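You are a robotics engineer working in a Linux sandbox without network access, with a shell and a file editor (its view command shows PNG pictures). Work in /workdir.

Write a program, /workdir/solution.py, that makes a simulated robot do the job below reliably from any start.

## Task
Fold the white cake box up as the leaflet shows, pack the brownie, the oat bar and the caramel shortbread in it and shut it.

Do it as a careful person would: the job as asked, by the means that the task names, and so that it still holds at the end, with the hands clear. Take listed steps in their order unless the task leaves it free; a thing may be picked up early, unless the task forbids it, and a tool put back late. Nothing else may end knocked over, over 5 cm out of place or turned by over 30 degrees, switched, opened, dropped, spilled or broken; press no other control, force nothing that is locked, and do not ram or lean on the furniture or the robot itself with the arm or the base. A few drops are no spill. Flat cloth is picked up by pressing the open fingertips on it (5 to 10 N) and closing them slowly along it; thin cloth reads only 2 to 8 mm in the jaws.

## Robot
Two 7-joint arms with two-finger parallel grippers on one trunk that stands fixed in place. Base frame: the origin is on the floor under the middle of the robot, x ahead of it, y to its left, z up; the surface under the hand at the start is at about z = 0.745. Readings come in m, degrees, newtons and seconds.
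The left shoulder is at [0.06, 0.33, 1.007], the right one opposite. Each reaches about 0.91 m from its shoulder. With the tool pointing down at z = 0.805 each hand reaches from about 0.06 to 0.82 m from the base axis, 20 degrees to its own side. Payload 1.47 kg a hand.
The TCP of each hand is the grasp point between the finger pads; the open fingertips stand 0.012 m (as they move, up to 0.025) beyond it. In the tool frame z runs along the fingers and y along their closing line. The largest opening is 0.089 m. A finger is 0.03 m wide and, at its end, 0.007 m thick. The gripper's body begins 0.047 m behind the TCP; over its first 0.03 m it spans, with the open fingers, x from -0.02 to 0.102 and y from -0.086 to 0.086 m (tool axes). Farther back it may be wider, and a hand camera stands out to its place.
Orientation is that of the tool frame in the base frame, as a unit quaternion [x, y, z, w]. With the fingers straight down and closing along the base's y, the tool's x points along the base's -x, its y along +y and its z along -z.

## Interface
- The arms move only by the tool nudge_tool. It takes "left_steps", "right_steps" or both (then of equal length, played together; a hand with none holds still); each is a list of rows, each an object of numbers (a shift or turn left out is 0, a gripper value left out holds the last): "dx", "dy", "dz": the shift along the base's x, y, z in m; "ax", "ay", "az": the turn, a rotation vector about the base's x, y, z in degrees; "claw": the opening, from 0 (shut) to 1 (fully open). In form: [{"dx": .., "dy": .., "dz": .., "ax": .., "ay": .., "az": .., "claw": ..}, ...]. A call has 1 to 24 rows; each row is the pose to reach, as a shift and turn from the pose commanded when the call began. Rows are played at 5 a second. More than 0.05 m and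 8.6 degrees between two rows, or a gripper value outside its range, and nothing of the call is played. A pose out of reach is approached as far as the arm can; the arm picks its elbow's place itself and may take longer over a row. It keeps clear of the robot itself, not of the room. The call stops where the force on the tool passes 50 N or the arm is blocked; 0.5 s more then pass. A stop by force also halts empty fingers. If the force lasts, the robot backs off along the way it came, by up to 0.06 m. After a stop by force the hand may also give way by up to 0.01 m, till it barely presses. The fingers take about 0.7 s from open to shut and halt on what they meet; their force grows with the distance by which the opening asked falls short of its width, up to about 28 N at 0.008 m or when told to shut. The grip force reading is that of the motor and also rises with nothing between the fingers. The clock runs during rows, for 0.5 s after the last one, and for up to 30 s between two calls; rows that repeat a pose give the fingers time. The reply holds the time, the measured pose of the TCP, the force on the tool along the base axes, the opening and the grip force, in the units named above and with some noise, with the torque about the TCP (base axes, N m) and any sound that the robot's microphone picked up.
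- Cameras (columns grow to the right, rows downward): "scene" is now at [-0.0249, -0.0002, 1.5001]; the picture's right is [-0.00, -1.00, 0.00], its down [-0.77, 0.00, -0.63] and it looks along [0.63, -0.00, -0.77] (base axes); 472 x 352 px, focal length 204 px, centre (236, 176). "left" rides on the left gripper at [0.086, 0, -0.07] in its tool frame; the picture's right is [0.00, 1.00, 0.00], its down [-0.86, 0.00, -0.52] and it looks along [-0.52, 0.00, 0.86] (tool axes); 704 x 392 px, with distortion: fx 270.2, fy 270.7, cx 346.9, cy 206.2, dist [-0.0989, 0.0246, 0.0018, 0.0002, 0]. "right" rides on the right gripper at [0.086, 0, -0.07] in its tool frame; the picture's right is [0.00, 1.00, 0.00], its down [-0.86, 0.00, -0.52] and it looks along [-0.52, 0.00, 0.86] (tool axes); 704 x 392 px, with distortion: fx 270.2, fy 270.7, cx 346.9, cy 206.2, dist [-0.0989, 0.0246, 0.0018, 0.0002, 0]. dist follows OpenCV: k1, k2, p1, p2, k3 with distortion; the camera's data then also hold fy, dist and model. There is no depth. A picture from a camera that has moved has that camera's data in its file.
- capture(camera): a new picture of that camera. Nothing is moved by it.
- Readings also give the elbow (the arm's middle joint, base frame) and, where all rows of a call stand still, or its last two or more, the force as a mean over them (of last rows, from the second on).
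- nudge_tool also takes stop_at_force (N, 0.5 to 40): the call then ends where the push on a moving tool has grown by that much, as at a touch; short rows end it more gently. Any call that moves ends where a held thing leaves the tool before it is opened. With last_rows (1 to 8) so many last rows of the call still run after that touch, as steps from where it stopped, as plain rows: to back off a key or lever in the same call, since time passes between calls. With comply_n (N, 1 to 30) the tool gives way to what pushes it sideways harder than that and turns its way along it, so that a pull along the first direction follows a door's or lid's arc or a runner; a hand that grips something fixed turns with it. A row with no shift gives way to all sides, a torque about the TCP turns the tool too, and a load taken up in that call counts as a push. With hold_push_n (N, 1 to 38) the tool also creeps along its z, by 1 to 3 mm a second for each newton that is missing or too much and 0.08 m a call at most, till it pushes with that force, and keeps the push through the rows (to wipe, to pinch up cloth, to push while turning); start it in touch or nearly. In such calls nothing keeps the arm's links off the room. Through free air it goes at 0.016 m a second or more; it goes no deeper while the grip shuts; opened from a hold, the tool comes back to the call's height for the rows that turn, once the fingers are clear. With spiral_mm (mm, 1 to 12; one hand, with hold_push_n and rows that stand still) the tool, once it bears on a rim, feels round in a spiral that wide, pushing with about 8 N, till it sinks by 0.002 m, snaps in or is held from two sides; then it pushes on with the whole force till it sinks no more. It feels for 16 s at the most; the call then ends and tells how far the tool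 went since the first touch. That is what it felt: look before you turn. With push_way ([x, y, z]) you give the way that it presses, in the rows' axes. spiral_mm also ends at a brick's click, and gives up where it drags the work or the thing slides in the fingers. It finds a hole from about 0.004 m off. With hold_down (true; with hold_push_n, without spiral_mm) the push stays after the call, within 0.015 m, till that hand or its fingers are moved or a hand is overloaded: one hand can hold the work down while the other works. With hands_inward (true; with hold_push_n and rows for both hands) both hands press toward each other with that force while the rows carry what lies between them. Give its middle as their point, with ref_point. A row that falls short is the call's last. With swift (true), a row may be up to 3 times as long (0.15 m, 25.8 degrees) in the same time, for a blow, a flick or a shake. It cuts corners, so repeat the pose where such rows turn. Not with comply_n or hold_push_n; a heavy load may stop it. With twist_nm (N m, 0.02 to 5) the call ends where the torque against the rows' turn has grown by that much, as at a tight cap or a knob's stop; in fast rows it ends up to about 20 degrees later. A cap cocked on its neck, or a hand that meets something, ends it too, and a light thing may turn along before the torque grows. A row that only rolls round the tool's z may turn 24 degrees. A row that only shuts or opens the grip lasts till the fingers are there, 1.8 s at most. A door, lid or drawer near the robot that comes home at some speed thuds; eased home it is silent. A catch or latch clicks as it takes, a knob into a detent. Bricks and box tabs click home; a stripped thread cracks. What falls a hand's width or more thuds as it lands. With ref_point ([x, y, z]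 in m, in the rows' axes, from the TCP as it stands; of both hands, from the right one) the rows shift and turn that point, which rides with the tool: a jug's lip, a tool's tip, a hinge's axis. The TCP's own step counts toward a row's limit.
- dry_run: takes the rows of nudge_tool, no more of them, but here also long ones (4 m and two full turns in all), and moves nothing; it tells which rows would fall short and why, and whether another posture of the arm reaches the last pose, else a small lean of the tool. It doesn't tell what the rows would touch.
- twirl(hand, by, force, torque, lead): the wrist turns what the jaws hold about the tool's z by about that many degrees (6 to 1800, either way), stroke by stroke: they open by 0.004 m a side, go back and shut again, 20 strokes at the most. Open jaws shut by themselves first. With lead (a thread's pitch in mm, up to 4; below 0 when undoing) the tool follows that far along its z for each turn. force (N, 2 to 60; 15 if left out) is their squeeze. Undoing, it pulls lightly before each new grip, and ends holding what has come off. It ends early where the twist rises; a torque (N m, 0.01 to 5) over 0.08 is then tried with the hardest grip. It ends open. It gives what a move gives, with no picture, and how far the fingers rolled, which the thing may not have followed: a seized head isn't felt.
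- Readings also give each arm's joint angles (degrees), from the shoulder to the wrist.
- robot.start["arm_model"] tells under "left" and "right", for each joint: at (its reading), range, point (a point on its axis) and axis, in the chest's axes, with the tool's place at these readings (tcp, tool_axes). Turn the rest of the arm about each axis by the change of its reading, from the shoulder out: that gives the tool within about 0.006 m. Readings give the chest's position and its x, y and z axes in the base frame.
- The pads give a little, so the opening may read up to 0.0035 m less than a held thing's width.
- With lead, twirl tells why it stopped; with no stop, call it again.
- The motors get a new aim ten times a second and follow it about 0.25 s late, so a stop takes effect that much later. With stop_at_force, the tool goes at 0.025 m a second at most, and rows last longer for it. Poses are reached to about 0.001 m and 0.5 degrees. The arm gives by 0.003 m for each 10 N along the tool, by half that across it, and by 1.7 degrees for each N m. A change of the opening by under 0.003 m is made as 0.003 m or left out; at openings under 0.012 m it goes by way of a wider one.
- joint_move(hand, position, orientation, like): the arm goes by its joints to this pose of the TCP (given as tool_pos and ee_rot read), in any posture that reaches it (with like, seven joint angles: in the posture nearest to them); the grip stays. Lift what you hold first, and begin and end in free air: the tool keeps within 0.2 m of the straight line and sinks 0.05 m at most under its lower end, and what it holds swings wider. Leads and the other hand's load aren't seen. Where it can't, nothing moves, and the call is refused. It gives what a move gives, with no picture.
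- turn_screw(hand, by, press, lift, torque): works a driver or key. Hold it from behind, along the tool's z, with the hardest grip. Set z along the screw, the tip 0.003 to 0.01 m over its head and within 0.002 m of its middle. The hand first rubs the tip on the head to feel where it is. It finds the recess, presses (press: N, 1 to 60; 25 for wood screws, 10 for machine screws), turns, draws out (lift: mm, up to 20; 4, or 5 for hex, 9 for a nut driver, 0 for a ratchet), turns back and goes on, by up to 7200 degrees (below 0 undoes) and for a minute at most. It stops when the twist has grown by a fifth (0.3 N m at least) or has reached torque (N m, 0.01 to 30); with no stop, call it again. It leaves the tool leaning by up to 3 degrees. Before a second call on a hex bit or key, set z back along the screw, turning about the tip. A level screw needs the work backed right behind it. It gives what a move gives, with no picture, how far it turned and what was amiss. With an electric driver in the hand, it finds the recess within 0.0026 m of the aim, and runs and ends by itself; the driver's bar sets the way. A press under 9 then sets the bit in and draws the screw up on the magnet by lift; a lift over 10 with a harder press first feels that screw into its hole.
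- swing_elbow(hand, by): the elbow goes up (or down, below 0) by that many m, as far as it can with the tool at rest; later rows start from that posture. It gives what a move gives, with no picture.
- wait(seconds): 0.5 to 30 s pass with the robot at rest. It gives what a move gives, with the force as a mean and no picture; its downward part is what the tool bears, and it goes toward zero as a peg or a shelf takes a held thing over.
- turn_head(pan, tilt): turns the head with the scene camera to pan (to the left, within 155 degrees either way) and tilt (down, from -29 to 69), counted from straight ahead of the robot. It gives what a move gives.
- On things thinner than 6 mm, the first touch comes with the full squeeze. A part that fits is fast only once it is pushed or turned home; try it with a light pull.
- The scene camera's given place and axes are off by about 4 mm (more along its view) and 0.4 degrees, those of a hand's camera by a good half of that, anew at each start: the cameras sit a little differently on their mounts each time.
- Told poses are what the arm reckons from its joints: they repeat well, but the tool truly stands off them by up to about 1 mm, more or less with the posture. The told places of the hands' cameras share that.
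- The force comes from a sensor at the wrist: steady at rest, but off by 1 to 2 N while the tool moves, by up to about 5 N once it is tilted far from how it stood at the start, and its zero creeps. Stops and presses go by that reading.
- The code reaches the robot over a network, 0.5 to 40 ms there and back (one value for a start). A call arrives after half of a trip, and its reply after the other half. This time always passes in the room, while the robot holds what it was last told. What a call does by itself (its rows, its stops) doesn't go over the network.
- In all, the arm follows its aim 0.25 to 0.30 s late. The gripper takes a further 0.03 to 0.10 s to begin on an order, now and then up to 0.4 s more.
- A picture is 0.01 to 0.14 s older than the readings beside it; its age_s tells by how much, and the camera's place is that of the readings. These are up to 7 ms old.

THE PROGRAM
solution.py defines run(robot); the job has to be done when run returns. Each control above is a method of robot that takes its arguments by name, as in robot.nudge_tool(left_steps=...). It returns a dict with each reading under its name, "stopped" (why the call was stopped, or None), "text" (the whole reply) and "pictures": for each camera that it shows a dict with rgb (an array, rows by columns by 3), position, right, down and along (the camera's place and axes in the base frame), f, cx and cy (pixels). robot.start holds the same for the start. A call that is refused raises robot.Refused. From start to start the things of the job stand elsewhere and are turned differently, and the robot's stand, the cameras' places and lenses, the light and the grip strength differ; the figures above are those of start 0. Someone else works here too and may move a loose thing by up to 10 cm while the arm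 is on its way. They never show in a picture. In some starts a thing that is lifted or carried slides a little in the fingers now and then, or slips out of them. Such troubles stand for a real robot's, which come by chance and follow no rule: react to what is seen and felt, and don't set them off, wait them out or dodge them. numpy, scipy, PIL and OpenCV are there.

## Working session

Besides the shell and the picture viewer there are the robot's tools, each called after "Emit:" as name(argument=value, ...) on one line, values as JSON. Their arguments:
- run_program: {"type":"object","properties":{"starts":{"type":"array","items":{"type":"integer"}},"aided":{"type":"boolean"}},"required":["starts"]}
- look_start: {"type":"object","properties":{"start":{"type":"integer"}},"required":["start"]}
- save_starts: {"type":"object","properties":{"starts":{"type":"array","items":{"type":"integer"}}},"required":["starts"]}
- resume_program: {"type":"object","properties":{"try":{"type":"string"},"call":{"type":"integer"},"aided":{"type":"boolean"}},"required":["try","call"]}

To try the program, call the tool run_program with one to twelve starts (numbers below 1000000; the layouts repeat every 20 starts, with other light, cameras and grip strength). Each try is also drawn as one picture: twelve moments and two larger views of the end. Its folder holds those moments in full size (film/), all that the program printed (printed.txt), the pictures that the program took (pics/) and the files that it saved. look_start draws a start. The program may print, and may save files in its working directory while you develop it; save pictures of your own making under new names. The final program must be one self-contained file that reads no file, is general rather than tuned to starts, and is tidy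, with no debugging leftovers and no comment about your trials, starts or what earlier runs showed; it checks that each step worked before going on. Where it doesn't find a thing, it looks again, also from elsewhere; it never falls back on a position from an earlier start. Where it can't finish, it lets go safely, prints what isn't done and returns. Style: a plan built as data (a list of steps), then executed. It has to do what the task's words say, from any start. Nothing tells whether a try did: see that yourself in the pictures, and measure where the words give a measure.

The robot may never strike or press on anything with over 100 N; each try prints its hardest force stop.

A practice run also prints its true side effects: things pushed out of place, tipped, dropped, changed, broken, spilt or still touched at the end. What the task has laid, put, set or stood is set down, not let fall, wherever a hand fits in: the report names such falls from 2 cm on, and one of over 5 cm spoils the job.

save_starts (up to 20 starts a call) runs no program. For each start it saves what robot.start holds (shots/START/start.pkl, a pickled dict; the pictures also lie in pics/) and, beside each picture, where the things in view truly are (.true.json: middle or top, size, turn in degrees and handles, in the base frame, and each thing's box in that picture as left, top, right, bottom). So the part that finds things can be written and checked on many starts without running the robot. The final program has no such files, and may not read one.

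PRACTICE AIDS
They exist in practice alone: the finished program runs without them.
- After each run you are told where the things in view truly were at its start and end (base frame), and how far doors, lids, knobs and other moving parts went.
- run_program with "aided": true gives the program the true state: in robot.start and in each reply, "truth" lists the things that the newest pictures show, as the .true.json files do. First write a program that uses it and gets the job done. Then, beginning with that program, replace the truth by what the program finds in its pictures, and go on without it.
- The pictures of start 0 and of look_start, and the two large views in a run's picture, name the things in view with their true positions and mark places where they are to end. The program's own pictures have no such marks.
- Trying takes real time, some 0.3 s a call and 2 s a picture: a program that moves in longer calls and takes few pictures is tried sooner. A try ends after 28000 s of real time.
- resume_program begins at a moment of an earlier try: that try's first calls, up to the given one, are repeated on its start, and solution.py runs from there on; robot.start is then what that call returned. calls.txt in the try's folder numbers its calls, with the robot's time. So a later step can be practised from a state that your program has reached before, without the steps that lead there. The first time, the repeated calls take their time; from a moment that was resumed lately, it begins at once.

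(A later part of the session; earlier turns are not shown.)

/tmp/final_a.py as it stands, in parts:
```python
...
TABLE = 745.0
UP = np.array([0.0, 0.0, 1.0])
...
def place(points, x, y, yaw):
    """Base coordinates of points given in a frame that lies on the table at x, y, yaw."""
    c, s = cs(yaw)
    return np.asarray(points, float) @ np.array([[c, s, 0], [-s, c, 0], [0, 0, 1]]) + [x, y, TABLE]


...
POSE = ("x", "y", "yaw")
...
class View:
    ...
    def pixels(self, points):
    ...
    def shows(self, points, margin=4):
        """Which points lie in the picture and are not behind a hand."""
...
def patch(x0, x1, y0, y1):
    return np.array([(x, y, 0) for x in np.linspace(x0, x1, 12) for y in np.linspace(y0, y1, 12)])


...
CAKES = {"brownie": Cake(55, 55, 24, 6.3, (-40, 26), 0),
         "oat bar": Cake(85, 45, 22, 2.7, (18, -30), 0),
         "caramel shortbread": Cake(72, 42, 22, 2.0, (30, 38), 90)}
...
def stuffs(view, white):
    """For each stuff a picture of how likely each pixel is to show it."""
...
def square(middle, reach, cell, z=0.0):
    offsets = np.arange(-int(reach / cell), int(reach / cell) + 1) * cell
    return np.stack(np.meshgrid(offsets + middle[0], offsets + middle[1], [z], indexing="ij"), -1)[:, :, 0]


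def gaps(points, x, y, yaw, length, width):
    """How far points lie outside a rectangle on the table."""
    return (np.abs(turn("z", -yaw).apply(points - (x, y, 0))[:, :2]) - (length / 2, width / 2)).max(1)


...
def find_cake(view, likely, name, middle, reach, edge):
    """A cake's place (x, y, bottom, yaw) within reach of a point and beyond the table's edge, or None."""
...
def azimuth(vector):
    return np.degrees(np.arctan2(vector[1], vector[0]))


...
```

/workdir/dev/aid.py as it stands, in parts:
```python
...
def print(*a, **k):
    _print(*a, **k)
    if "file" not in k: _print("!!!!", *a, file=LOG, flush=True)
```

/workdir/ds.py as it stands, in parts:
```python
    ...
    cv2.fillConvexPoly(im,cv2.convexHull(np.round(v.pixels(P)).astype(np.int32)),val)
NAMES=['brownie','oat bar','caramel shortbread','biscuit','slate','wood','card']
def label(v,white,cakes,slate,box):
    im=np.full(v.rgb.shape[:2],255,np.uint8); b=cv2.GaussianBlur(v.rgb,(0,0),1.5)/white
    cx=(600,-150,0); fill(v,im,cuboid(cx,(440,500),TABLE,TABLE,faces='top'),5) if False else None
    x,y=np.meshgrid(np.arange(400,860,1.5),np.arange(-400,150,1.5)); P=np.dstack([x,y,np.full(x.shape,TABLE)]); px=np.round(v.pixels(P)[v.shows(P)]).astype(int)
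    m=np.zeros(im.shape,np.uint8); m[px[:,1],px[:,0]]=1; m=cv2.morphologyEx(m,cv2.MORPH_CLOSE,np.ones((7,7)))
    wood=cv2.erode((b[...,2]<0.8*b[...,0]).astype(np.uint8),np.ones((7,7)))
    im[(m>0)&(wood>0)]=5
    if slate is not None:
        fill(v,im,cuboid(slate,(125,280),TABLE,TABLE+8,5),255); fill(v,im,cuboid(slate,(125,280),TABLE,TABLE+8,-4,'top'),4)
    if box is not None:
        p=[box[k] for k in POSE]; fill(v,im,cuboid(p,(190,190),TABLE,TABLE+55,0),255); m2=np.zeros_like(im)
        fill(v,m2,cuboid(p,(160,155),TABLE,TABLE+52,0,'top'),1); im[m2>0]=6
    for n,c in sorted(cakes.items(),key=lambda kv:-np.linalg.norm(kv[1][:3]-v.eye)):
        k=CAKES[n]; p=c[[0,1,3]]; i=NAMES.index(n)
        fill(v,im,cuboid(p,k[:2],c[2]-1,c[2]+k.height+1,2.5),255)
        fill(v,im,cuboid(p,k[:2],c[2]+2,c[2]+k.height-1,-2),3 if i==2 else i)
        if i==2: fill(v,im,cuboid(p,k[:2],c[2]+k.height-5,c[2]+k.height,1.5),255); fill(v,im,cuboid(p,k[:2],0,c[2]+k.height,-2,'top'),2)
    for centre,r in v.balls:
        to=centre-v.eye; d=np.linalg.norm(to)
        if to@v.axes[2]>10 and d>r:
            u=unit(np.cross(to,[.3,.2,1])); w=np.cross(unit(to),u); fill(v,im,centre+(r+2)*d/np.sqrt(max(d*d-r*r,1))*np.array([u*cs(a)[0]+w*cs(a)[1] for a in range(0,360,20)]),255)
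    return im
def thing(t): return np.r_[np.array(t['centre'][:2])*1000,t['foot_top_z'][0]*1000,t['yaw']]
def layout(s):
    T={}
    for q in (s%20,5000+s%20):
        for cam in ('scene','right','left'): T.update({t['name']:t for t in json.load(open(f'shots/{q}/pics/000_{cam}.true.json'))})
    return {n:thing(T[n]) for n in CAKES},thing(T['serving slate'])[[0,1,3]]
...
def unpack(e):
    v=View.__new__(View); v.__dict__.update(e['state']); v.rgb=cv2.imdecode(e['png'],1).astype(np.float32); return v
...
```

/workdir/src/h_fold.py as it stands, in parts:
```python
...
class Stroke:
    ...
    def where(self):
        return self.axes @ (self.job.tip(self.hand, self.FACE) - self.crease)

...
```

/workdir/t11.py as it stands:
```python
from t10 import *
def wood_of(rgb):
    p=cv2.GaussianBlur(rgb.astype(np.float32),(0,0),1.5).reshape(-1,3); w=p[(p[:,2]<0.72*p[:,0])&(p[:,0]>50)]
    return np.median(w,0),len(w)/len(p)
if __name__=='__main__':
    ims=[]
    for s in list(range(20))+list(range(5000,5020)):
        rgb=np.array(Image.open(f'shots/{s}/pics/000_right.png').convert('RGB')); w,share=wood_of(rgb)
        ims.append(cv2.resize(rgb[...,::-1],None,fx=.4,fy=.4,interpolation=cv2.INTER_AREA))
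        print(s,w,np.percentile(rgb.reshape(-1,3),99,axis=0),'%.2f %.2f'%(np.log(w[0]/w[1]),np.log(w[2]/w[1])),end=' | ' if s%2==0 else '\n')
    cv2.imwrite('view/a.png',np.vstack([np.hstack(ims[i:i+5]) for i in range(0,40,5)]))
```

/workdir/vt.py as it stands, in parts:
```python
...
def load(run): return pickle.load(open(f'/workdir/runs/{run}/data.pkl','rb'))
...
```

View /workdir/view/a.png

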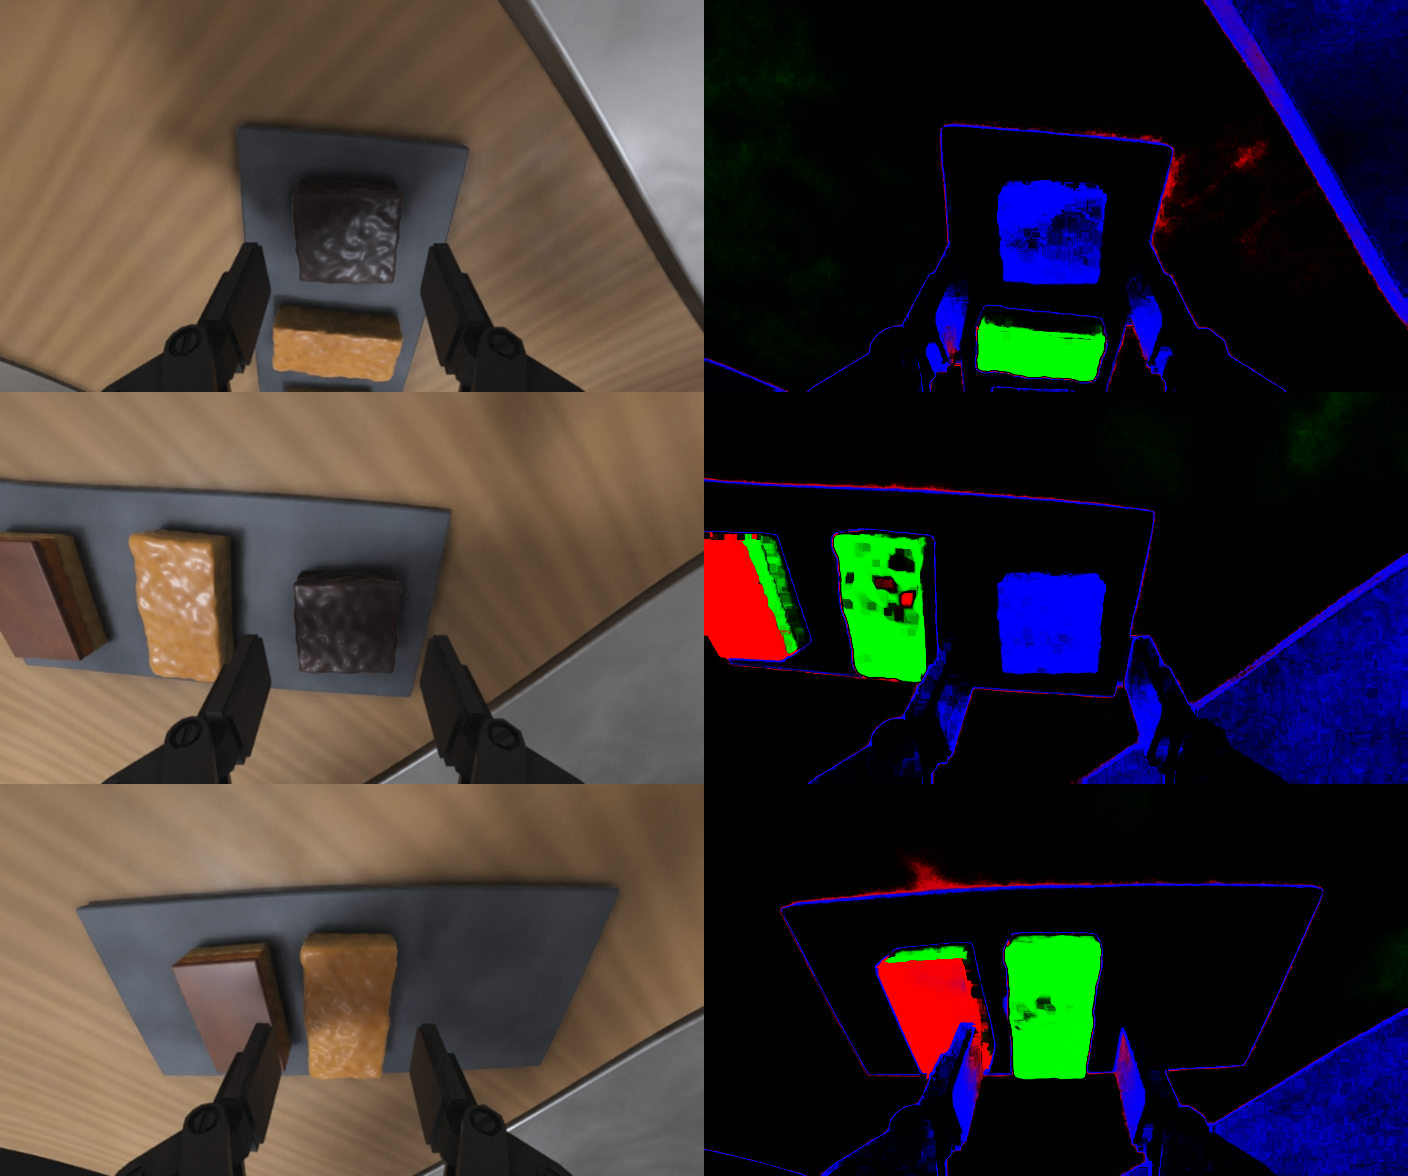

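```bash
cd /workdir; rm view/a.png; sed -i "s/for t in json.load(open(f'shots\/{q}\/pics\/000_{cam}.true.json'))})/for t in json.load(open(f'shots\/{q}\/pics\/000_{cam}.true.json'))['things']})/" ds.py; time python3 ds.py
```

```text
Traceback (most recent call last):
  File "/workdir/ds.py", line 56, in <module>
    slate=layout(int(r.split('start')[1]))[1]
          ~~~~~~^^^^^^^^^^^^^^^^^^^^^^^^^^
  File "/workdir/ds.py", line 39, in layout
    return {n:thing(T[n]) for n in CAKES},thing(T['serving slate'])[[0,1,3]]
                                                ~^^^^^^^^^^^^^^^^^
KeyError: 'serving slate'

real	0m2.890s
user	0m2.952s
sys	0m0.124s
```

```bash
cd /workdir; python3 - <<'EOF'
import json
for s in range(20):
    print(s,{t['name'] for cam in ('scene','right','left') for t in json.load(open(f'shots/{5000+s}/pics/000_{cam}.true.json'))['things'] if 'box' not in t['name']}-{'brownie','oat bar','caramel shortbread'},end=' ')
EOF
```

```text
0 {'serving slate'} 1 {'serving slate'} 2 {'serving slate'} 3 {'serving slate'} 4 {'serving slate'} 5 {'serving slate'} 6 {'serving slate'} 7 set() 8 {'serving slate'} 9 {'serving slate'} 10 set() 11 {'serving slate'} 12 {'serving slate'} 13 {'serving slate'} 14 {'serving slate'} 15 {'serving slate'} 16 set() 17 {'serving slate'} 18 {'serving slate'} 19 {'serving slate'} 
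```

```bash
cd /workdir; python3 - <<'EOF'
s=open('ds.py').read()
s=s.replace("    return {n:thing(T[n]) for n in CAKES},thing(T['serving slate'])[[0,1,3]]","    C={n:thing(T[n]) for n in CAKES}\n    return C,np.r_[C['oat bar'][:2],azimuth(C['brownie']-C['caramel shortbread'])+90]")
open('ds.py','w').write(s)
EOF
time python3 ds.py
```

```text
492
real	0m29.130s
user	0m27.692s
sys	0m1.298s
```

View /workdir/view/a.png

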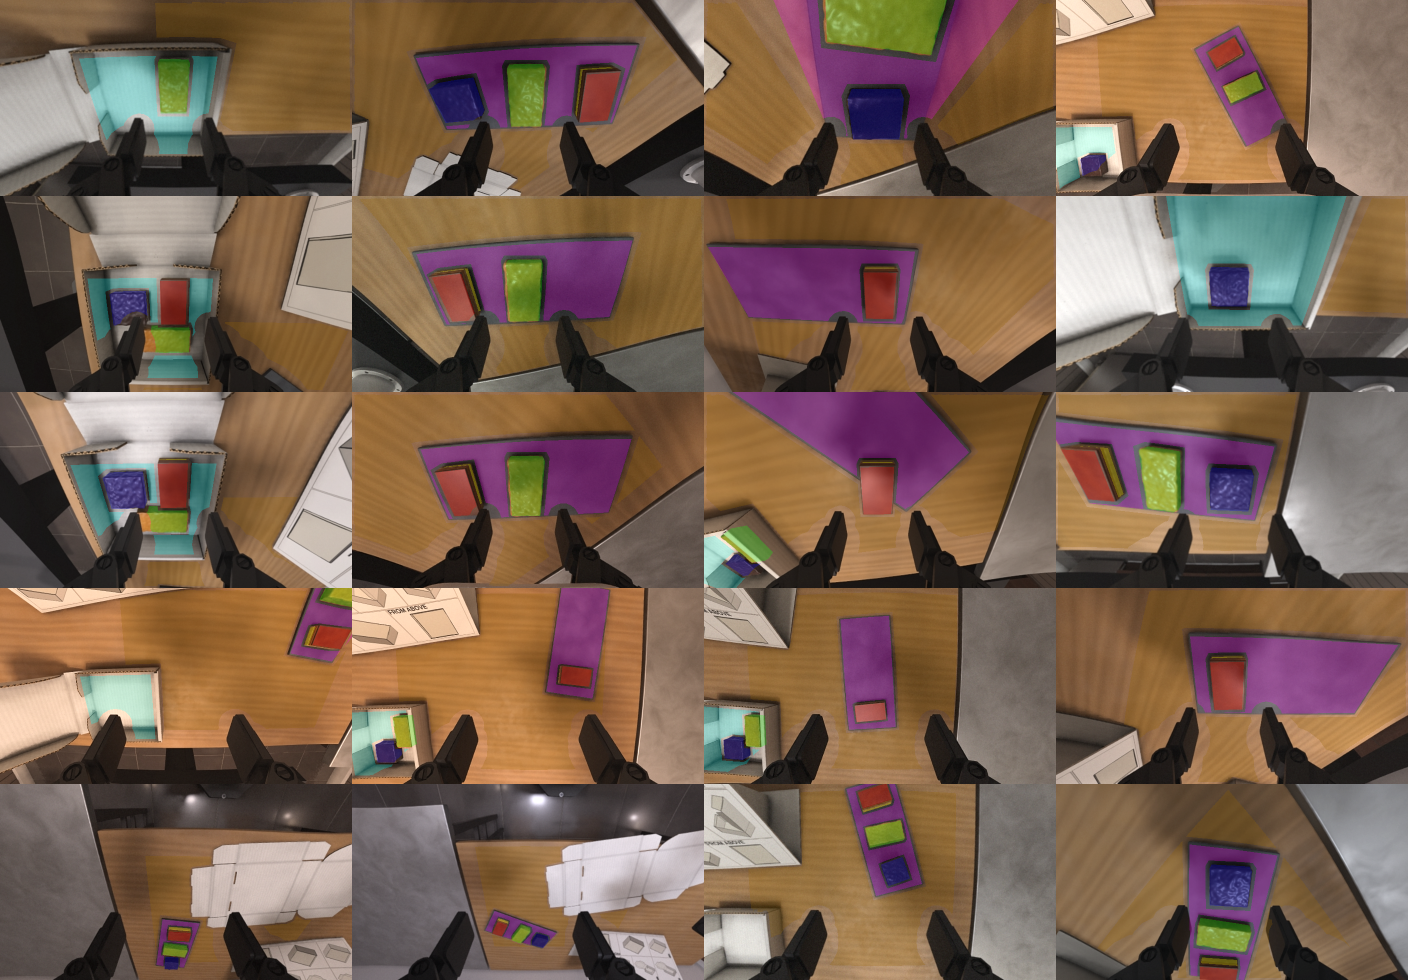

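```bash
cd /workdir; python3 - <<'EOF'
s=open('ds.py').read()
s=s.replace("'wood','card']","'wood','card','other']")
s=s.replace("    im[(m>0)&(wood>0)]=5\n","""    im[(m>0)&(wood>0)]=5
    x,y=np.meshgrid(np.arange(420,860,1.5),np.arange(-640,-380,1.5)); P=np.dstack([x,y,np.full(x.shape,TABLE)]); px=np.round(v.pixels(P)[v.shows(P)]).astype(int)
    m=np.zeros(im.shape,np.uint8); m[px[:,1],px[:,0]]=1; m=cv2.morphologyEx(m,cv2.MORPH_CLOSE,np.ones((7,7)))
    im[(m>0)&(b[...,2]>0.85*b[...,0])]=7
""")
s=s.replace("TABLE+8,-4,'top'),4)\n","TABLE+8,-4,'top'),4); im[(im==4)&((wood>0)|(b[...,1]>.8))]=255\n")
s=s.replace("im[m2>0]=6\n","im[m2>0]=6; im[(im==6)&((wood>0)|(b[...,1]<.25))]=255\n")
s=s.replace("i=NAMES.index(n)\n","i=NAMES.index(n); before=im.copy()\n")
s=s.replace("'top'),2)\n","'top'),2)\n        if box is not None and gaps(c[None,:3],*[box[q] for q in POSE],175,175)[0]<0: im=np.where(m2>0,im,before)\n")
s=s.replace("for a in range(0,360,20)]),255)\n","for a in range(0,360,20)]),254)\n    im[(im==254)&(b[...,1]<.2)&(np.arange(392)[:,None]>330)]=7; im[im==254]=255\n")
open('ds.py','w').write(s)
EOF
python3 ds.py; cat > cl.py <<'EOF'
from ds import *
S=pickle.load(open('/tmp/ds.pkl','rb')); rng=np.random.default_rng(0)
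def feats(rgb,white):
    soft=cv2.GaussianBlur(rgb,(0,0),0.7); matt=cv2.morphologyEx(soft,cv2.MORPH_OPEN,np.ones((7,7)))
    r,g,b=cv2.split(np.log((matt+3)/(white+3))); R,G,B=cv2.split(np.log((soft+3)/(white+3)))
    speck=cv2.GaussianBlur(G-g,(0,0),3)
    r2,g2,b2=cv2.split(np.log((cv2.GaussianBlur(rgb,(0,0),1.5)+3)/(white+3)))
    sp2=cv2.GaussianBlur(soft[...,1]-matt[...,1],(0,0),3)/white[1]
    return np.dstack([r-g,b-g,g,speck,r2-g2,b2-g2,g2,sp2])
X,Y,I=[],[],[]
for i,e in enumerate(S):
    v=unpack(e); L=cv2.imdecode(e['lab'],0); F=feats(v.rgb,np.float32(e['white']))
    for c in range(8):
        f=F[L==c]
        if len(f)>60: n=min(150,len(f)//4); X.append(f[rng.choice(len(f),n,replace=False)]); Y+= [c]*n; I+=[i]*n
X=np.vstack(X); Y=np.array(Y); I=np.array(I); np.savez('/tmp/px.npz',X=X,Y=Y,I=I); print(X.shape,np.bincount(Y))
im=np.full((900,1400,3),255,np.uint8); pal=[(255,0,0),(0,200,0),(0,0,255),(0,200,200),(255,0,255),(0,100,150),(200,200,0),(90,90,90)]
k=rng.permutation(len(X))[:60000]
for (a,b,ra,rb,ox,oy) in ((0,2,(-.15,.65),(-2.6,.4),0,0),(1,2,(-.9,.2),(-2.6,.4),700,0),(0,1,(-.15,.65),(-.9,.2),0,450),(0,3,(-.15,.65),(0,.5),700,450)):
    x=((X[k,a]-ra[0])/(ra[1]-ra[0])*690).astype(int).clip(0,690)+ox; y=oy+440-((X[k,b]-rb[0])/(rb[1]-rb[0])*440).astype(int).clip(0,440); im[y,x]=np.array(pal)[Y[k]]
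cv2.imwrite('view/a.png',im)
EOF
python3 cl.py
```

```text
492
(451792, 8) [59105 63150 57395 22922 65187 73800 36433 73800]
```

View /workdir/view/a.png

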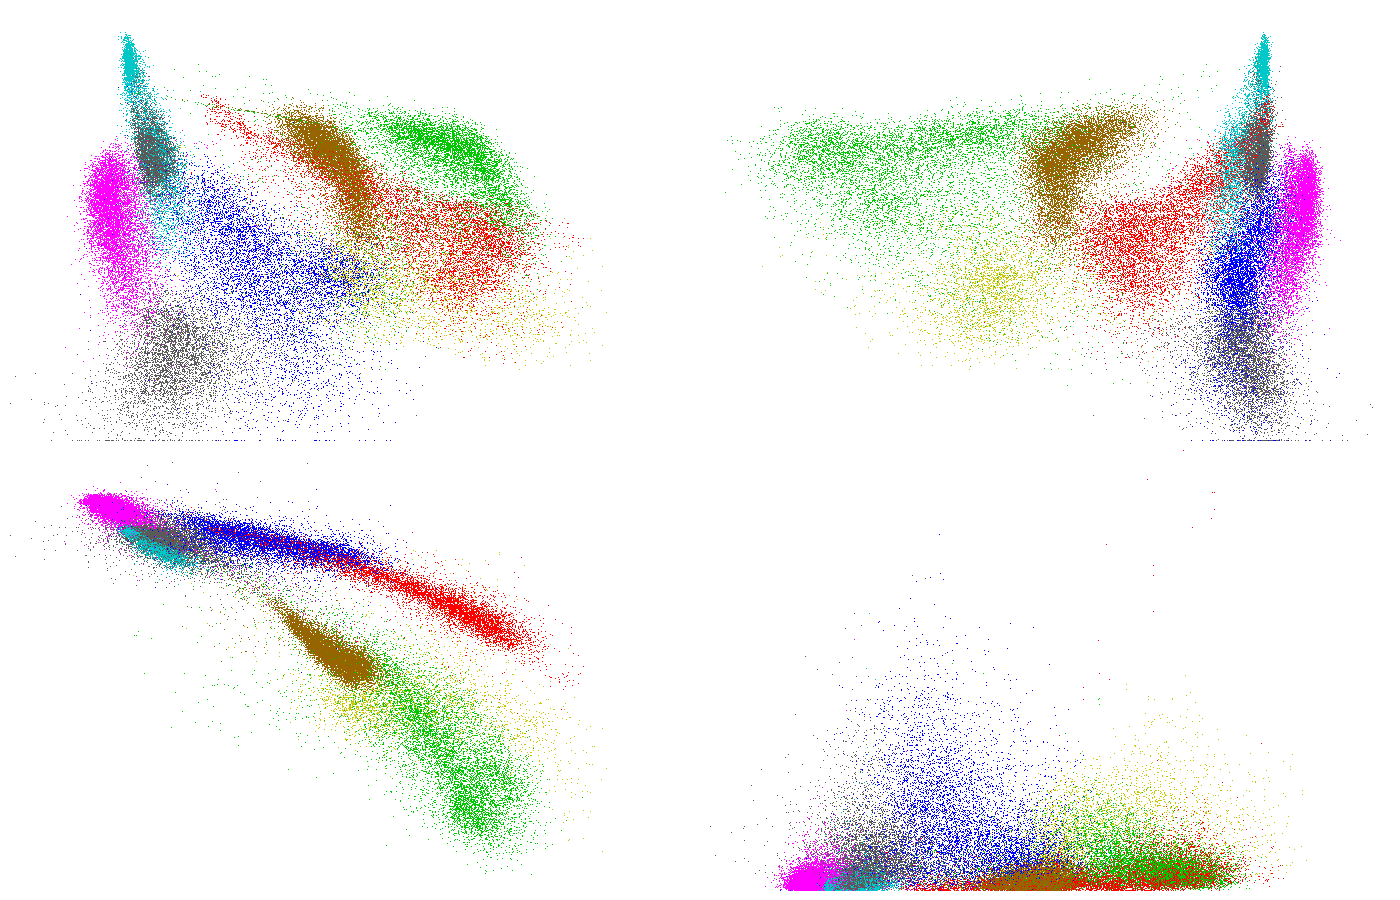

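```bash
cd /workdir; cat > cl2.py <<'EOF'
import numpy as np,sys
from scipy.optimize import minimize
np.set_printoptions(precision=2,suppress=True,linewidth=200)
d=np.load('/tmp/px.npz'); X,Y,I=d['X'].astype(float),d['Y'].copy(),d['I']; rng=np.random.default_rng(1)
Y[(Y==7)&(X[:,2]<-1.3)]=8; Y[Y==7]=6; Y[Y==8]=7
k=rng.permutation(len(X))[:100000]; X,Y,I=X[k],Y[k],I[k]
def aug(X,s=1):
    X=X.copy(); n=len(X); g=1+rng.normal(0,.05*s,(n,1)); a,b,c=rng.normal(0,.012*s,n),rng.normal(0,.012*s,n),rng.normal(0,.13*s,n)
    X*=g; X[:,[0,4]]+=a[:,None]; X[:,[1,5]]+=b[:,None]; X[:,[2,6]]+=c[:,None]; X[:,7]*=np.exp(c); return X
def train(F,Y,lam=2e-5):
    m,s=F.mean(0),F.std(0); Z=np.c_[(F-m)/s,np.ones(len(F))]; K=Y.max()+1; H=np.eye(K)[Y]
    def f(w):
        W=w.reshape(-1,K); L=Z@W; L-=L.max(1,keepdims=True); P=np.exp(L); P/=P.sum(1,keepdims=True); p=(P*H).sum(1); q=p+.003
        return -np.log(q).mean()+lam*(W[:-1]**2).sum(),(Z.T@((P-H)*(p/q)[:,None])/len(Z)+2*lam*np.r_[W[:-1],W[-1:]*0]).ravel()
    W=minimize(f,np.zeros(Z.shape[1]*K),jac=True,method='L-BFGS-B',options=dict(maxiter=500)).x.reshape(-1,K)
    return np.r_[W[:-1]/s[:,None],(W[-1]-(m/s)@W[:-1])[None]]
def ev(P,name):
    p=P[np.arange(len(Y)),Y]; bad=[]
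    for c in (0,1,2,4,5):
        m=np.bincount(I[Y==c],p[Y==c])/np.maximum(np.bincount(I[Y==c]),1); m=np.sort(m[np.bincount(I[Y==c])>12]); bad.append('%.2f/%.2f'%(m[2],m[len(m)//20]))
    print(name,np.array([p[Y==c].mean() for c in range(8)]),*bad)
def sm(L): P=np.exp(L-L.max(1,keepdims=True)); return P/P.sum(1,keepdims=True)
def quad(F): return np.c_[F,np.array([F[:,i]*F[:,j] for i in range(F.shape[1]) for j in range(i+1)]).T]
if __name__=='__main__':
  A=aug(X)
  for name,fn in dict(lin3=lambda X:X[:,:3],lin4=lambda X:X[:,:4],lin3b=lambda X:X[:,4:7],lin4b=lambda X:X[:,[4,5,6,3]],lin4c=lambda X:X[:,[4,5,2,3]],lin8=lambda X:X,quad4=lambda X:quad(X[:,:4]),quad4c=lambda X:quad(X[:,[4,5,2,3]])).items():
    W=train(fn(A),Y); ev(sm(np.c_[fn(X),np.ones(len(X))]@W),name)
EOF
time python3 cl2.py
```

```text
lin3 [0.83 0.8  0.93 0.68 0.92 0.87 0.95 0.87] 0.38/0.66 0.22/0.49 0.50/0.77 0.59/0.73 0.66/0.76
lin4 [0.86 0.85 0.95 0.82 0.92 0.92 0.95 0.87] 0.43/0.68 0.41/0.65 0.53/0.83 0.66/0.76 0.65/0.78
lin3b [0.83 0.74 0.94 0.71 0.92 0.83 0.95 0.88] 0.41/0.67 0.14/0.42 0.55/0.77 0.60/0.73 0.61/0.73
lin4b [0.87 0.82 0.95 0.84 0.93 0.9  0.96 0.89] 0.45/0.69 0.36/0.61 0.52/0.85 0.66/0.75 0.61/0.74
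lin4c [0.87 0.82 0.95 0.83 0.93 0.9  0.96 0.88] 0.45/0.69 0.36/0.61 0.52/0.85 0.66/0.75 0.61/0.74
lin8 [0.88 0.87 0.96 0.86 0.93 0.93 0.96 0.9 ] 0.46/0.71 0.57/0.71 0.56/0.87 0.68/0.76 0.70/0.82
quad4 [0.87 0.88 0.95 0.85 0.93 0.95 0.95 0.89] 0.45/0.70 0.55/0.72 0.53/0.85 0.67/0.77 0.79/0.87
quad4c [0.88 0.87 0.96 0.87 0.94 0.94 0.96 0.9 ] 0.46/0.71 0.45/0.70 0.73/0.87 0.66/0.77 0.78/0.85
real	0m32.657s
user	1m4.420s
sys	0m0.128s
```

```bash
cd /workdir; cat > cl3.py <<'EOF'
from cl2 import *
import pickle
A=aug(X); out={}
for name,fn,lam in (('lin4',lambda X:X[:,:4],3e-6),('quad4',lambda X:quad(X[:,:4]),3e-6)):
    W=train(fn(A),Y,lam); ev(sm(np.c_[fn(X),np.ones(len(X))]@W),name); out[name]=W
print(out['lin4'].T.round(1)); pickle.dump(out,open('/tmp/W.pkl','wb'))
EOF
python3 cl3.py
cat > cl4.py <<'EOF'
from ds import *
import ds,vt
from scipy.special import softmax
S=pickle.load(open('/tmp/ds.pkl','rb')); W=pickle.load(open('/tmp/W.pkl','rb'))
N=['brownie','oat bar','caramel shortbread','biscuit','slate','wood','card','black']
def new(v,white,kind):
    soft=cv2.GaussianBlur(v.rgb,(0,0),0.7); matt=cv2.morphologyEx(soft,cv2.MORPH_OPEN,np.ones((7,7)))
    r,g,b=cv2.split(np.log((matt+3)/(white+3))); sp=cv2.GaussianBlur(np.log((soft+3)/(matt+3))[...,1],(0,0),3)
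    F=[r-g,b-g,g,sp]
    if kind=='quad4': F+=[F[i]*F[j] for i in range(4) for j in range(i+1)]
    P=softmax(np.dstack(F+[g*0+1])@W[kind].astype(np.float32),axis=2); L={n:np.ascontiguousarray(P[...,i]) for i,n in enumerate(N)}
    L['oat bar']=L['oat bar']+L['biscuit']; return L
last=[0]; _m=vt.match_cake
def m(*a): r=_m(*a); last[0]=r; return r
vt.match_cake=m
def one(i):
    e=S[i]; v=unpack(e); white=np.float32(e['wood']/(.569,.435,.312) if 'w' in MODE[1:] and MODE[1]=='w' else e['white']); out=[]
    L=stuffs(v,white) if MODE[0]=='old' else new(v,white,MODE[0])
    for n,k in CAKES.items():
        c=e['cakes'].get(n); high=v.eye[2]>1000; vis=0
        if c is not None:
            top=place(patch(-k.length/2,k.length/2,-k.width/2,k.width/2),*c[[0,1,3]])+UP*(c[2]-TABLE+k.height); vis=v.shows(top).mean(); inbox=c[1]>20
            if inbox and (not e['asks'] or e['asks'][0]!=n or e['asks'][2]>100): vis=min(vis,.5)
        if not high and not (e['asks'] and e['asks'][0]==n or not e['asks'] and n=='brownie'): continue
        mid,reach=((620,-50),350) if high else (c[:2] if c is not None else v.eye[:2],110)
        find_cake(v,L,n,mid,reach,300 if not e['tag'].startswith('shot') else 380); s,f=last[0]
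        err=None
        if c is not None: err=f-c; p=90 if n=='brownie' else 180; err[3]=(err[3]+p/2)%p-p/2
        out.append((i,e['tag'],n,high,vis,s,err))
    return out
if __name__=='__main__':
    from multiprocessing import Pool
    cv2.setNumThreads(1)
    for MODE in [a.split(':') for a in sys.argv[1:]]:
        R=[x for o in Pool(2).map(one,range(len(S))) for x in o]; pickle.dump(R,open('/tmp/R_%s.pkl'%'_'.join(MODE),'wb'))
        good=[r for r in R if r[4]>.9]; near=lambda r:r[6] is not None and np.hypot(*r[6][:2])<12
        print(MODE,len(good),'lost',sum(not near(r) for r in good))
        for n in CAKES:
            g=[r for r in good if r[2]==n and near(r)]; lo=[r[6] for r in g if not r[3]]
            print('  ',n[:4],np.round(np.sort([r[5] for r in g])[[0,1,2,5,10,40]]*100),'false',np.round(np.sort([r[5] for r in R if r[2]==n and not near(r)])[::-1][:4]*100),'rms',np.sqrt(np.mean(np.square(lo),0)),'max',np.abs(lo).max(0))
EOF
export OMP_NUM_THREADS=1 OPENBLAS_NUM_THREADS=1; time python3 cl4.py old:c lin4:c
```

```text
lin4 [0.87 0.85 0.96 0.82 0.93 0.93 0.97 0.88] 0.43/0.69 0.48/0.65 0.53/0.86 0.67/0.77 0.65/0.79
quad4 [0.88 0.9  0.96 0.86 0.94 0.96 0.97 0.89] 0.44/0.72 0.63/0.76 0.61/0.86 0.70/0.79 0.83/0.90
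[[ 28.7  54.9  -5.2  32.3  -0.1]
 [ 24.3 -63.2   6.7  32.2  -7.8]
 [ 71.7  22.4   6.2 -68.6   4.7]
 [ 17.8 -59.   -0.6  89.8 -15.8]
 [-81.5  78.   -5.  -14.3   5.9]
 [ 19.3 -35.9   7.1 -83.8   7.1]
 [-49.4 -15.1   2.7 -19.4  13.3]
 [-30.9  17.9 -11.8  31.8  -7.4]]multiprocessing.pool.RemoteTraceback: 
"""
Traceback (most recent call last):
  File "/workdir/cl4.py", line 23, in one
    if inbox and (not e['asks'] or e['asks'][0]!=n or e['asks'][2]>100): vis=min(vis,.5)
                                                      ~~~~~~~~~^^^
IndexError: tuple index out of range
"""

The above exception was the direct cause of the following exception:

Traceback (most recent call last):
  File "/workdir/cl4.py", line 35, in <module>
    R=[x for o in Pool(2).map(one,range(len(S))) for x in o]; pickle.dump(R,open('/tmp/R_%s.pkl'%'_'.join(MODE),'wb'))
                  ~~~~~~~~~~~^^^^^^^^^^^^^^^^^^^
IndexError: tuple index out of range

real	1m14.092s
user	2m11.743s
sys	0m2.545s
```

```bash
cd /workdir; python3 - <<'EOF'
s=open('cl4.py').read()
s=s.replace("if inbox and (not e['asks'] or e['asks'][0]!=n or e['asks'][2]>100)","if inbox and (high or np.linalg.norm(v.eye[:2]-c[:2])>120 or n!=max(e['cakes'],key=lambda q:(e['cakes'][q][1]>20)*(1+list(CAKES).index(q))))")
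s=s.replace("if not high and not (e['asks'] and e['asks'][0]==n or not e['asks'] and n=='brownie'): continue","if not high and (c is None or np.linalg.norm(v.eye-c[:3])>260 or np.linalg.norm(v.pixels(c[:3])[0]-347)>45): continue")
open('cl4.py','w').write(s)
EOF
export OMP_NUM_THREADS=1 OPENBLAS_NUM_THREADS=1; time python3 cl4.py old:c lin4:c quad4:c lin4:w 2>&1 | tail -20
```

```text
['old', 'c'] 727 lost 5
   brow [23. 32. 35. 37. 48. 68.] false [88. 86. 80. 57.] rms [1.3 1.4 0.  1.2] max [4. 5. 0. 5.]
   oat  [43. 51. 53. 54. 59. 67.] false [39. 35. 31. 28.] rms [1.5 1.3 0.3 1. ] max [5. 4. 3. 3.]
   cara [53. 68. 72. 74. 77. 84.] false [29. 26. 23. 22.] rms [1.  1.1 0.  0.5] max [3. 3. 0. 1.]
['lin4', 'c'] 727 lost 4
   brow [32. 38. 39. 51. 57. 67.] false [83. 80. 59. 54.] rms [1.4 1.3 0.  1.2] max [5. 5. 0. 5.]
   oat  [50. 55. 60. 61. 64. 70.] false [39. 38. 35. 15.] rms [1.3 1.2 0.3 1. ] max [5. 4. 3. 3.]
   cara [31. 45. 46. 71. 77. 82.] false [20. 19. 16. 15.] rms [1.  1.1 0.  0.6] max [3. 3. 0. 2.]
['quad4', 'c'] 727 lost 3
   brow [34. 34. 34. 52. 58. 67.] false [85. 79. 59. 57.] rms [1.3 1.3 0.  1.2] max [4. 5. 0. 5.]
   oat  [55. 61. 62. 69. 70. 76.] false [18. 18. 15. 14.] rms [1.1 1.2 0.3 1.2] max [6. 4. 3. 4.]
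   cara [34. 49. 61. 71. 76. 84.] false [15. 15. 14. 14.] rms [0.9 1.1 0.  0.6] max [2. 3. 0. 1.]
['lin4', 'w'] 727 lost 4
   brow [37. 40. 46. 55. 57. 69.] false [83. 81. 60. 60.] rms [1.5 1.3 0.5 1.1] max [5. 5. 5. 5.]
   oat  [50. 55. 61. 63. 65. 71.] false [39. 39. 35. 35.] rms [1.3 1.3 0.3 1. ] max [5. 4. 3. 3.]
   cara [41. 46. 47. 70. 75. 83.] false [15. 14. 14. 14.] rms [0.9 1.1 0.  0.6] max [2. 3. 0. 1.]
real	5m24.177s
user	10m21.340s
sys	0m11.528s
```

```bash
cd /workdir; cat > cl5.py <<'EOF'
from cl4 import *
R=pickle.load(open('/tmp/R_%s.pkl'%sys.argv[1],'rb')); near=lambda r:r[6] is not None and np.hypot(*r[6][:2])<12
B=[r for r in R if (r[4]>.9 and (not near(r) or r[5]<.58)) or (not near(r) and r[5]>.4)]; ims=[]
for r in B[:12]:
    print(r[0],r[1],r[2],r[3],'%.2f %.2f'%r[4:6],r[6]); e=S[r[0]]; v=unpack(e); L=new(v,np.float32(e['wood']/(.569,.435,.312)),'lin4')
    im=np.hstack([v.rgb[...,::-1]*1.2,np.dstack([L[n] for n in CAKES])*255]); ims.append(cv2.resize(np.clip(im,0,255).astype(np.uint8),None,fx=.5,fy=.5,interpolation=cv2.INTER_AREA))
print(len(B)); ims+=[ims[0]*0]*(len(ims)%2); cv2.imwrite('view/a.png',np.vstack([np.hstack(ims[i:i+2]) for i in range(0,len(ims),2)]))
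EOF
python3 cl5.py lin4_w
```

```text
28 063_start22 brownie False 1.00 0.55 [-2. -2.  0.  0.]
29 063_start22 brownie False 1.00 0.40 [-1. -2.  0.  0.]
33 063_start22 caramel shortbread False 1.00 0.46 [-1.  0.  0. -1.]
46 063_start30 brownie True 0.00 0.41 [-516.   41.   -5.   17.]
55 063_start34 brownie False 1.00 0.37 [0. 0. 0. 1.]
59 063_start34 caramel shortbread False 1.00 0.41 [1. 0. 0. 0.]
60 063_start35 brownie True 0.40 0.41 [-448.   149.    -0.2   34. ]
120 065_start62 brownie True 0.50 0.53 [ 0. 12.  0. -8.]
213 066_start71 brownie True 0.50 0.55 [-126.  -365.     4.1  -13. ]
217 066_start72 brownie True 0.90 0.55 [-4.  0.  0.  0.]
304 067_start70 brownie True 0.00 0.55 None
305 067_start70 brownie True 0.00 0.57 None
30
```

View /workdir/view/a.png

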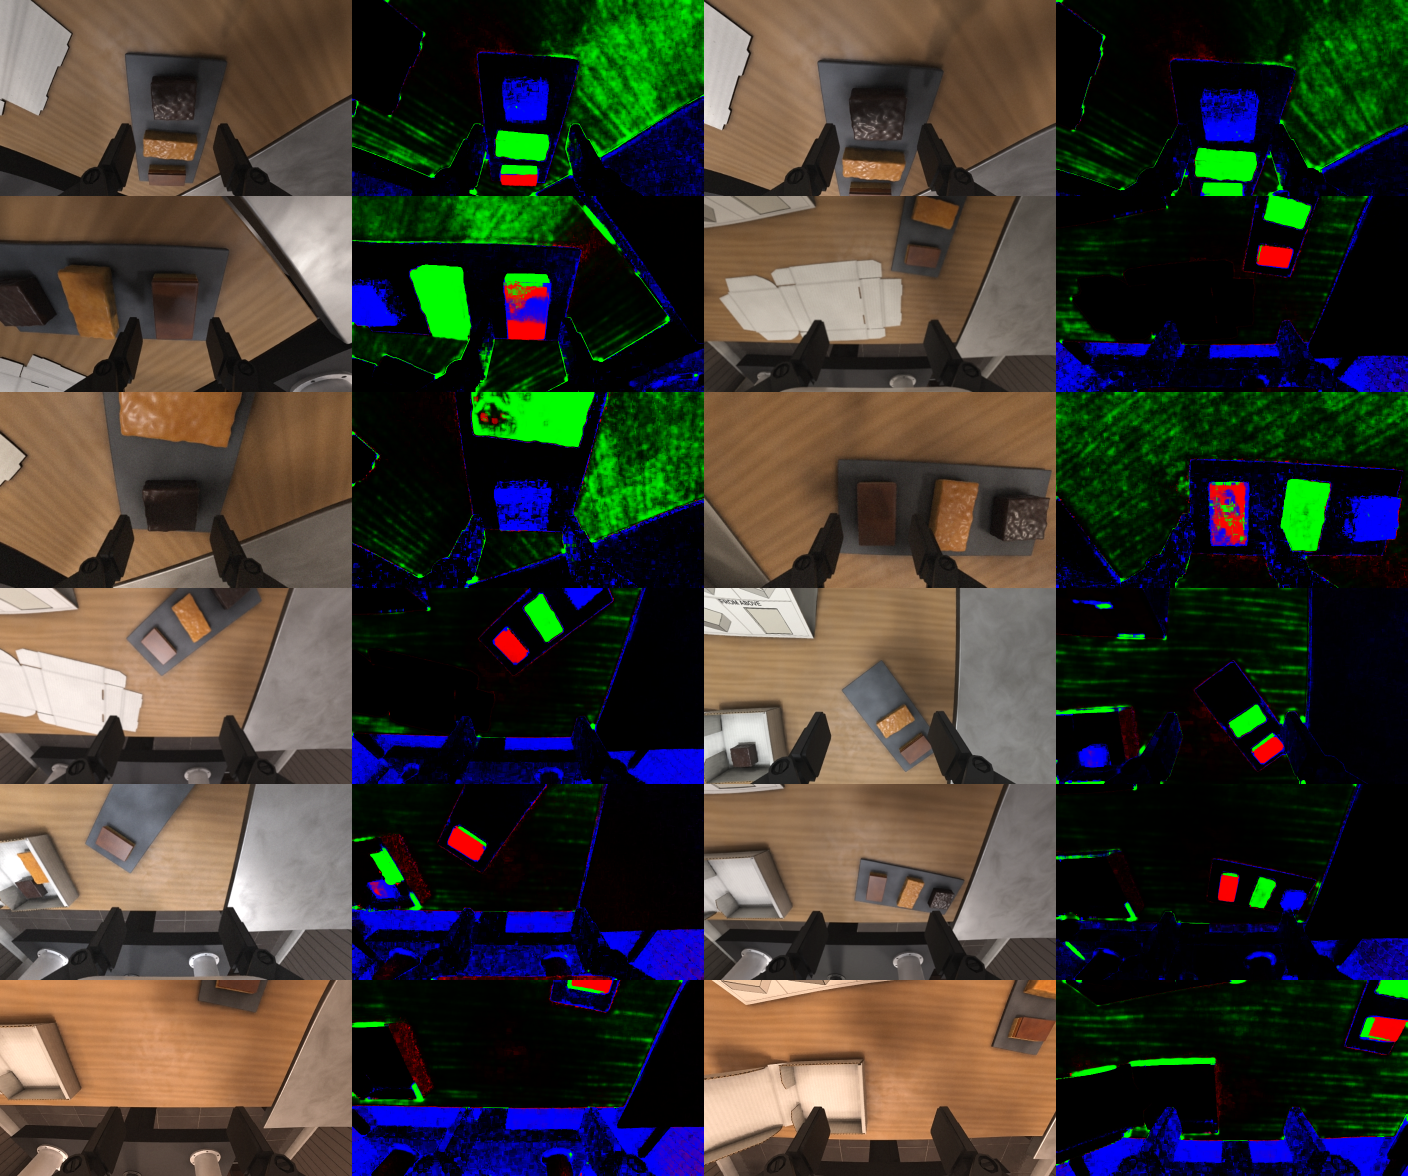

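```bash
cd /workdir; cat > cl6.py <<'EOF'
from ds import *
from cl2 import train,sm,quad
from multiprocessing import Pool
np.set_printoptions(precision=2); cv2.setNumThreads(1)
S=pickle.load(open('/tmp/ds.pkl','rb'))
def feats(rgb,white,blur,k,off,sig,mix):
    soft=cv2.GaussianBlur(rgb/white,(0,0),blur)+off; matt=cv2.morphologyEx(soft,cv2.MORPH_OPEN,np.ones((k,k)))
    r,g,b=cv2.split(np.log(matt)); R,G,B=cv2.split(np.log(soft)); sp=cv2.GaussianBlur(G-g,(0,0),sig)
    return np.dstack([r-g,b-g,g,sp] if not mix else [R-G,B-G,g,sp])
def data(par):
    rng=np.random.default_rng(0); X,Y,I=[],[],[]
    for i,e in enumerate(S):
        v=unpack(e); L=cv2.imdecode(e['lab'],0); w=np.float32(e['white'] if i%2 else e['wood']/(.569,.435,.312))
        w=w*np.exp(rng.normal(0,.006,3)+rng.normal(0,.08)).astype(np.float32); F=feats(v.rgb,w,*par); dark=v.rgb[...,1]<.24*w[1]
        L[(L==7)&~dark]=6; L[L==7]=255
        for c in range(7):
            f=F[L==c]
            if len(f)>60: n=min(40,len(f)//8); X.append(f[rng.choice(len(f),n,replace=False)]); Y+=[c]*n; I+=[i]*n
    return np.vstack(X).astype(float),np.array(Y),np.array(I)
def go(par):
    X,Y,I=data(par); out=[]
    for fn in (lambda x:x,quad):
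        W=train(fn(X),Y,3e-6); P=sm(np.c_[fn(X),np.ones(len(X))]@W); p=P[np.arange(len(Y)),Y]; bad=[]
        for c in (0,1,2,4,5):
            m=np.bincount(I[Y==c],p[Y==c])/np.maximum(np.bincount(I[Y==c]),1); m=np.sort(m[np.bincount(I[Y==c])>8]); bad.append('%.2f/%.2f'%(m[:6].mean(),m[len(m)//20]))
        out.append(' '.join(bad))
    return par,out
if __name__=='__main__':
    for par,out in Pool(2).imap(go,[(.7,7,.015,3,0),(1.2,7,.015,3,0),(1.2,7,.08,3,0),(1.2,9,.25,3,0),(1.2,9,.08,4,1),(1.6,9,.08,4,1),(1.6,9,.08,4,0),(1.2,11,.25,4,1)]): print(par,' | '.join(out),flush=True)
EOF
export OMP_NUM_THREADS=1 OPENBLAS_NUM_THREADS=1; time python3 cl6.py
```

```text
(0.7, 7, 0.015, 3, 0) 0.34/0.65 0.47/0.66 0.34/0.78 0.46/0.78 0.63/0.77 | 0.38/0.71 0.59/0.75 0.45/0.80 0.48/0.79 0.78/0.88
(1.2, 7, 0.015, 3, 0) 0.31/0.67 0.46/0.64 0.30/0.79 0.46/0.78 0.63/0.75 | 0.32/0.70 0.57/0.76 0.48/0.80 0.48/0.78 0.77/0.87
(1.2, 7, 0.08, 3, 0) 0.30/0.66 0.46/0.63 0.30/0.79 0.45/0.78 0.62/0.74 | 0.32/0.69 0.57/0.76 0.48/0.79 0.48/0.79 0.77/0.87
(1.2, 9, 0.25, 3, 0) 0.28/0.63 0.46/0.63 0.23/0.78 0.46/0.73 0.59/0.75 | 0.30/0.65 0.56/0.76 0.44/0.77 0.47/0.75 0.75/0.86
(1.2, 9, 0.08, 4, 1) 0.36/0.70 0.43/0.61 0.27/0.81 0.44/0.81 0.57/0.74 | 0.36/0.74 0.57/0.76 0.46/0.85 0.45/0.82 0.75/0.87
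(1.6, 9, 0.08, 4, 1) 0.33/0.67 0.39/0.58 0.26/0.81 0.43/0.80 0.54/0.73 | 0.33/0.72 0.53/0.75 0.47/0.84 0.44/0.81 0.72/0.85
(1.6, 9, 0.08, 4, 0) 0.29/0.63 0.47/0.62 0.25/0.79 0.45/0.73 0.55/0.74 | 0.32/0.66 0.55/0.74 0.25/0.80 0.45/0.74 0.72/0.86
(1.2, 11, 0.25, 4, 1) 0.36/0.68 0.40/0.61 0.18/0.78 0.43/0.80 0.56/0.74 | 0.35/0.72 0.55/0.75 0.42/0.83 0.45/0.81 0.75/0.87
real	1m2.489s
user	2m2.249s
sys	0m0.509s
```

```bash
cd /workdir; cat > cl7.py <<'EOF'
from cl6 import *
X,Y,I=data((.7,7,.015,3,0)); W=train(X,Y,3e-6); P=sm(np.c_[X,np.ones(len(X))]@W); p=P[np.arange(len(Y)),Y]
for c in (0,1,2,4):
    n=np.bincount(I[Y==c]); m=np.where(n>8,np.bincount(I[Y==c],p[Y==c])/np.maximum(n,1),1)
    for i in np.argsort(m)[:7]: k=(Y==c)&(I==i); print(NAMES[c][:4],i,S[i]['tag'],'%.2f'%m[i],'->',NAMES[np.argmax(P[k].mean(0)*(np.arange(7)!=c))][:4],np.median(X[k],0))
EOF
python3 cl7.py; python3 - <<'EOF'
import pickle,numpy as np
R=pickle.load(open('/tmp/R_lin4_w.pkl','rb')); near=lambda r:r[6] is not None and np.hypot(*r[6][:2])<12
for r in R:
    if (r[4]>.9 and not near(r)) or (not near(r) and r[5]>.58): print(r[:4],'%.2f %.2f'%r[4:6],r[6] if r[6] is None else r[6].round())
EOF
```

```text
brow 170 065_start68 0.13 -> card [ 0.03 -0.02 -0.62  0.02]
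brow 173 065_start68 0.34 -> card [ 0.1  -0.05 -1.21  0.01]
brow 163 065_start67 0.37 -> card [ 0.05 -0.01 -1.17  0.02]
brow 182 066_start64 0.38 -> cara [ 0.2  -0.05 -1.02  0.03]
brow 82 064_start40 0.40 -> cara [ 0.25 -0.07 -1.05  0.05]
brow 80 064_start40 0.43 -> cara [ 0.27 -0.07 -1.07  0.06]
brow 310 067_start70 0.44 -> cara [ 0.3  -0.07 -1.34  0.03]
oat  463 069_start108 0.27 -> wood [ 0.22 -0.35 -0.44  0.03]
oat  468 069_start108 0.35 -> wood [ 0.09 -0.37 -0.26  0.03]
oat  428 shot5014 0.48 -> bisc [ 0.35 -0.6  -1.39  0.03]
oat  490 069_start115 0.55 -> bisc [ 0.31 -0.37 -0.81  0.03]
oat  442 069_start101 0.57 -> brow [ 0.42 -0.66 -1.08  0.02]
oat  28 063_start22 0.57 -> bisc [ 0.37 -0.49 -0.88  0.05]
oat  467 069_start108 0.59 -> wood [ 0.21 -0.43 -0.55  0.02]
cara 446 069_start102 0.14 -> bisc [ 0.36 -0.18 -1.54  0.3 ]
cara 450 069_start103 0.16 -> bisc [ 0.38 -0.2  -1.62  0.39]
cara 206 066_start71 0.39 -> brow [ 0.16 -0.02 -0.83  0.05]
cara 452 069_start105 0.41 -> oat  [ 0.43 -0.4  -1.47  0.01]
cara 209 066_start71 0.47 -> brow [ 0.12 -0.01 -0.49  0.04]
cara 33 063_start22 0.50 -> brow [ 0.29 -0.11 -1.65  0.01]
cara 334 068_start71 0.51 -> brow [ 0.15 -0.04 -0.73  0.03]
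slat 176 065_start68 0.28 -> card [ 0.1  -0.05 -0.74  0.04]
slat 454 069_start105 0.36 -> card [ 0.    0.   -0.76  0.01]
slat 452 069_start105 0.39 -> card [ 0.    0.01 -0.74  0.01]
slat 320 068_start70 0.56 -> brow [ 0.05  0.01 -1.31  0.01]
slat 304 067_start70 0.58 -> brow [ 0.05  0.03 -1.44  0.01]
slat 198 066_start69 0.62 -> card [ 0.03  0.01 -1.06  0.01]
slat 468 069_start108 0.64 -> card [-0.01  0.03 -0.63  0.01]
(321, '068_start70', 'brownie', np.True_) 0.00 0.60 None
(343, '068_start71', 'brownie', np.True_) 0.50 0.60 [-127. -375.    4.   -6.]
(440, '069_start101', 'brownie', np.False_) 1.00 0.83 [ -3. -32.   0.   1.]
(441, '069_start101', 'brownie', np.False_) 1.00 0.81 [ -2. -31.   0.   0.]
(442, '069_start101', 'brownie', np.False_) 1.00 0.51 [ -3. -32.   0.   0.]
(468, '069_start108', 'oat bar', np.True_) 1.00 0.12 [-123.   58.   -3.   57.]
```

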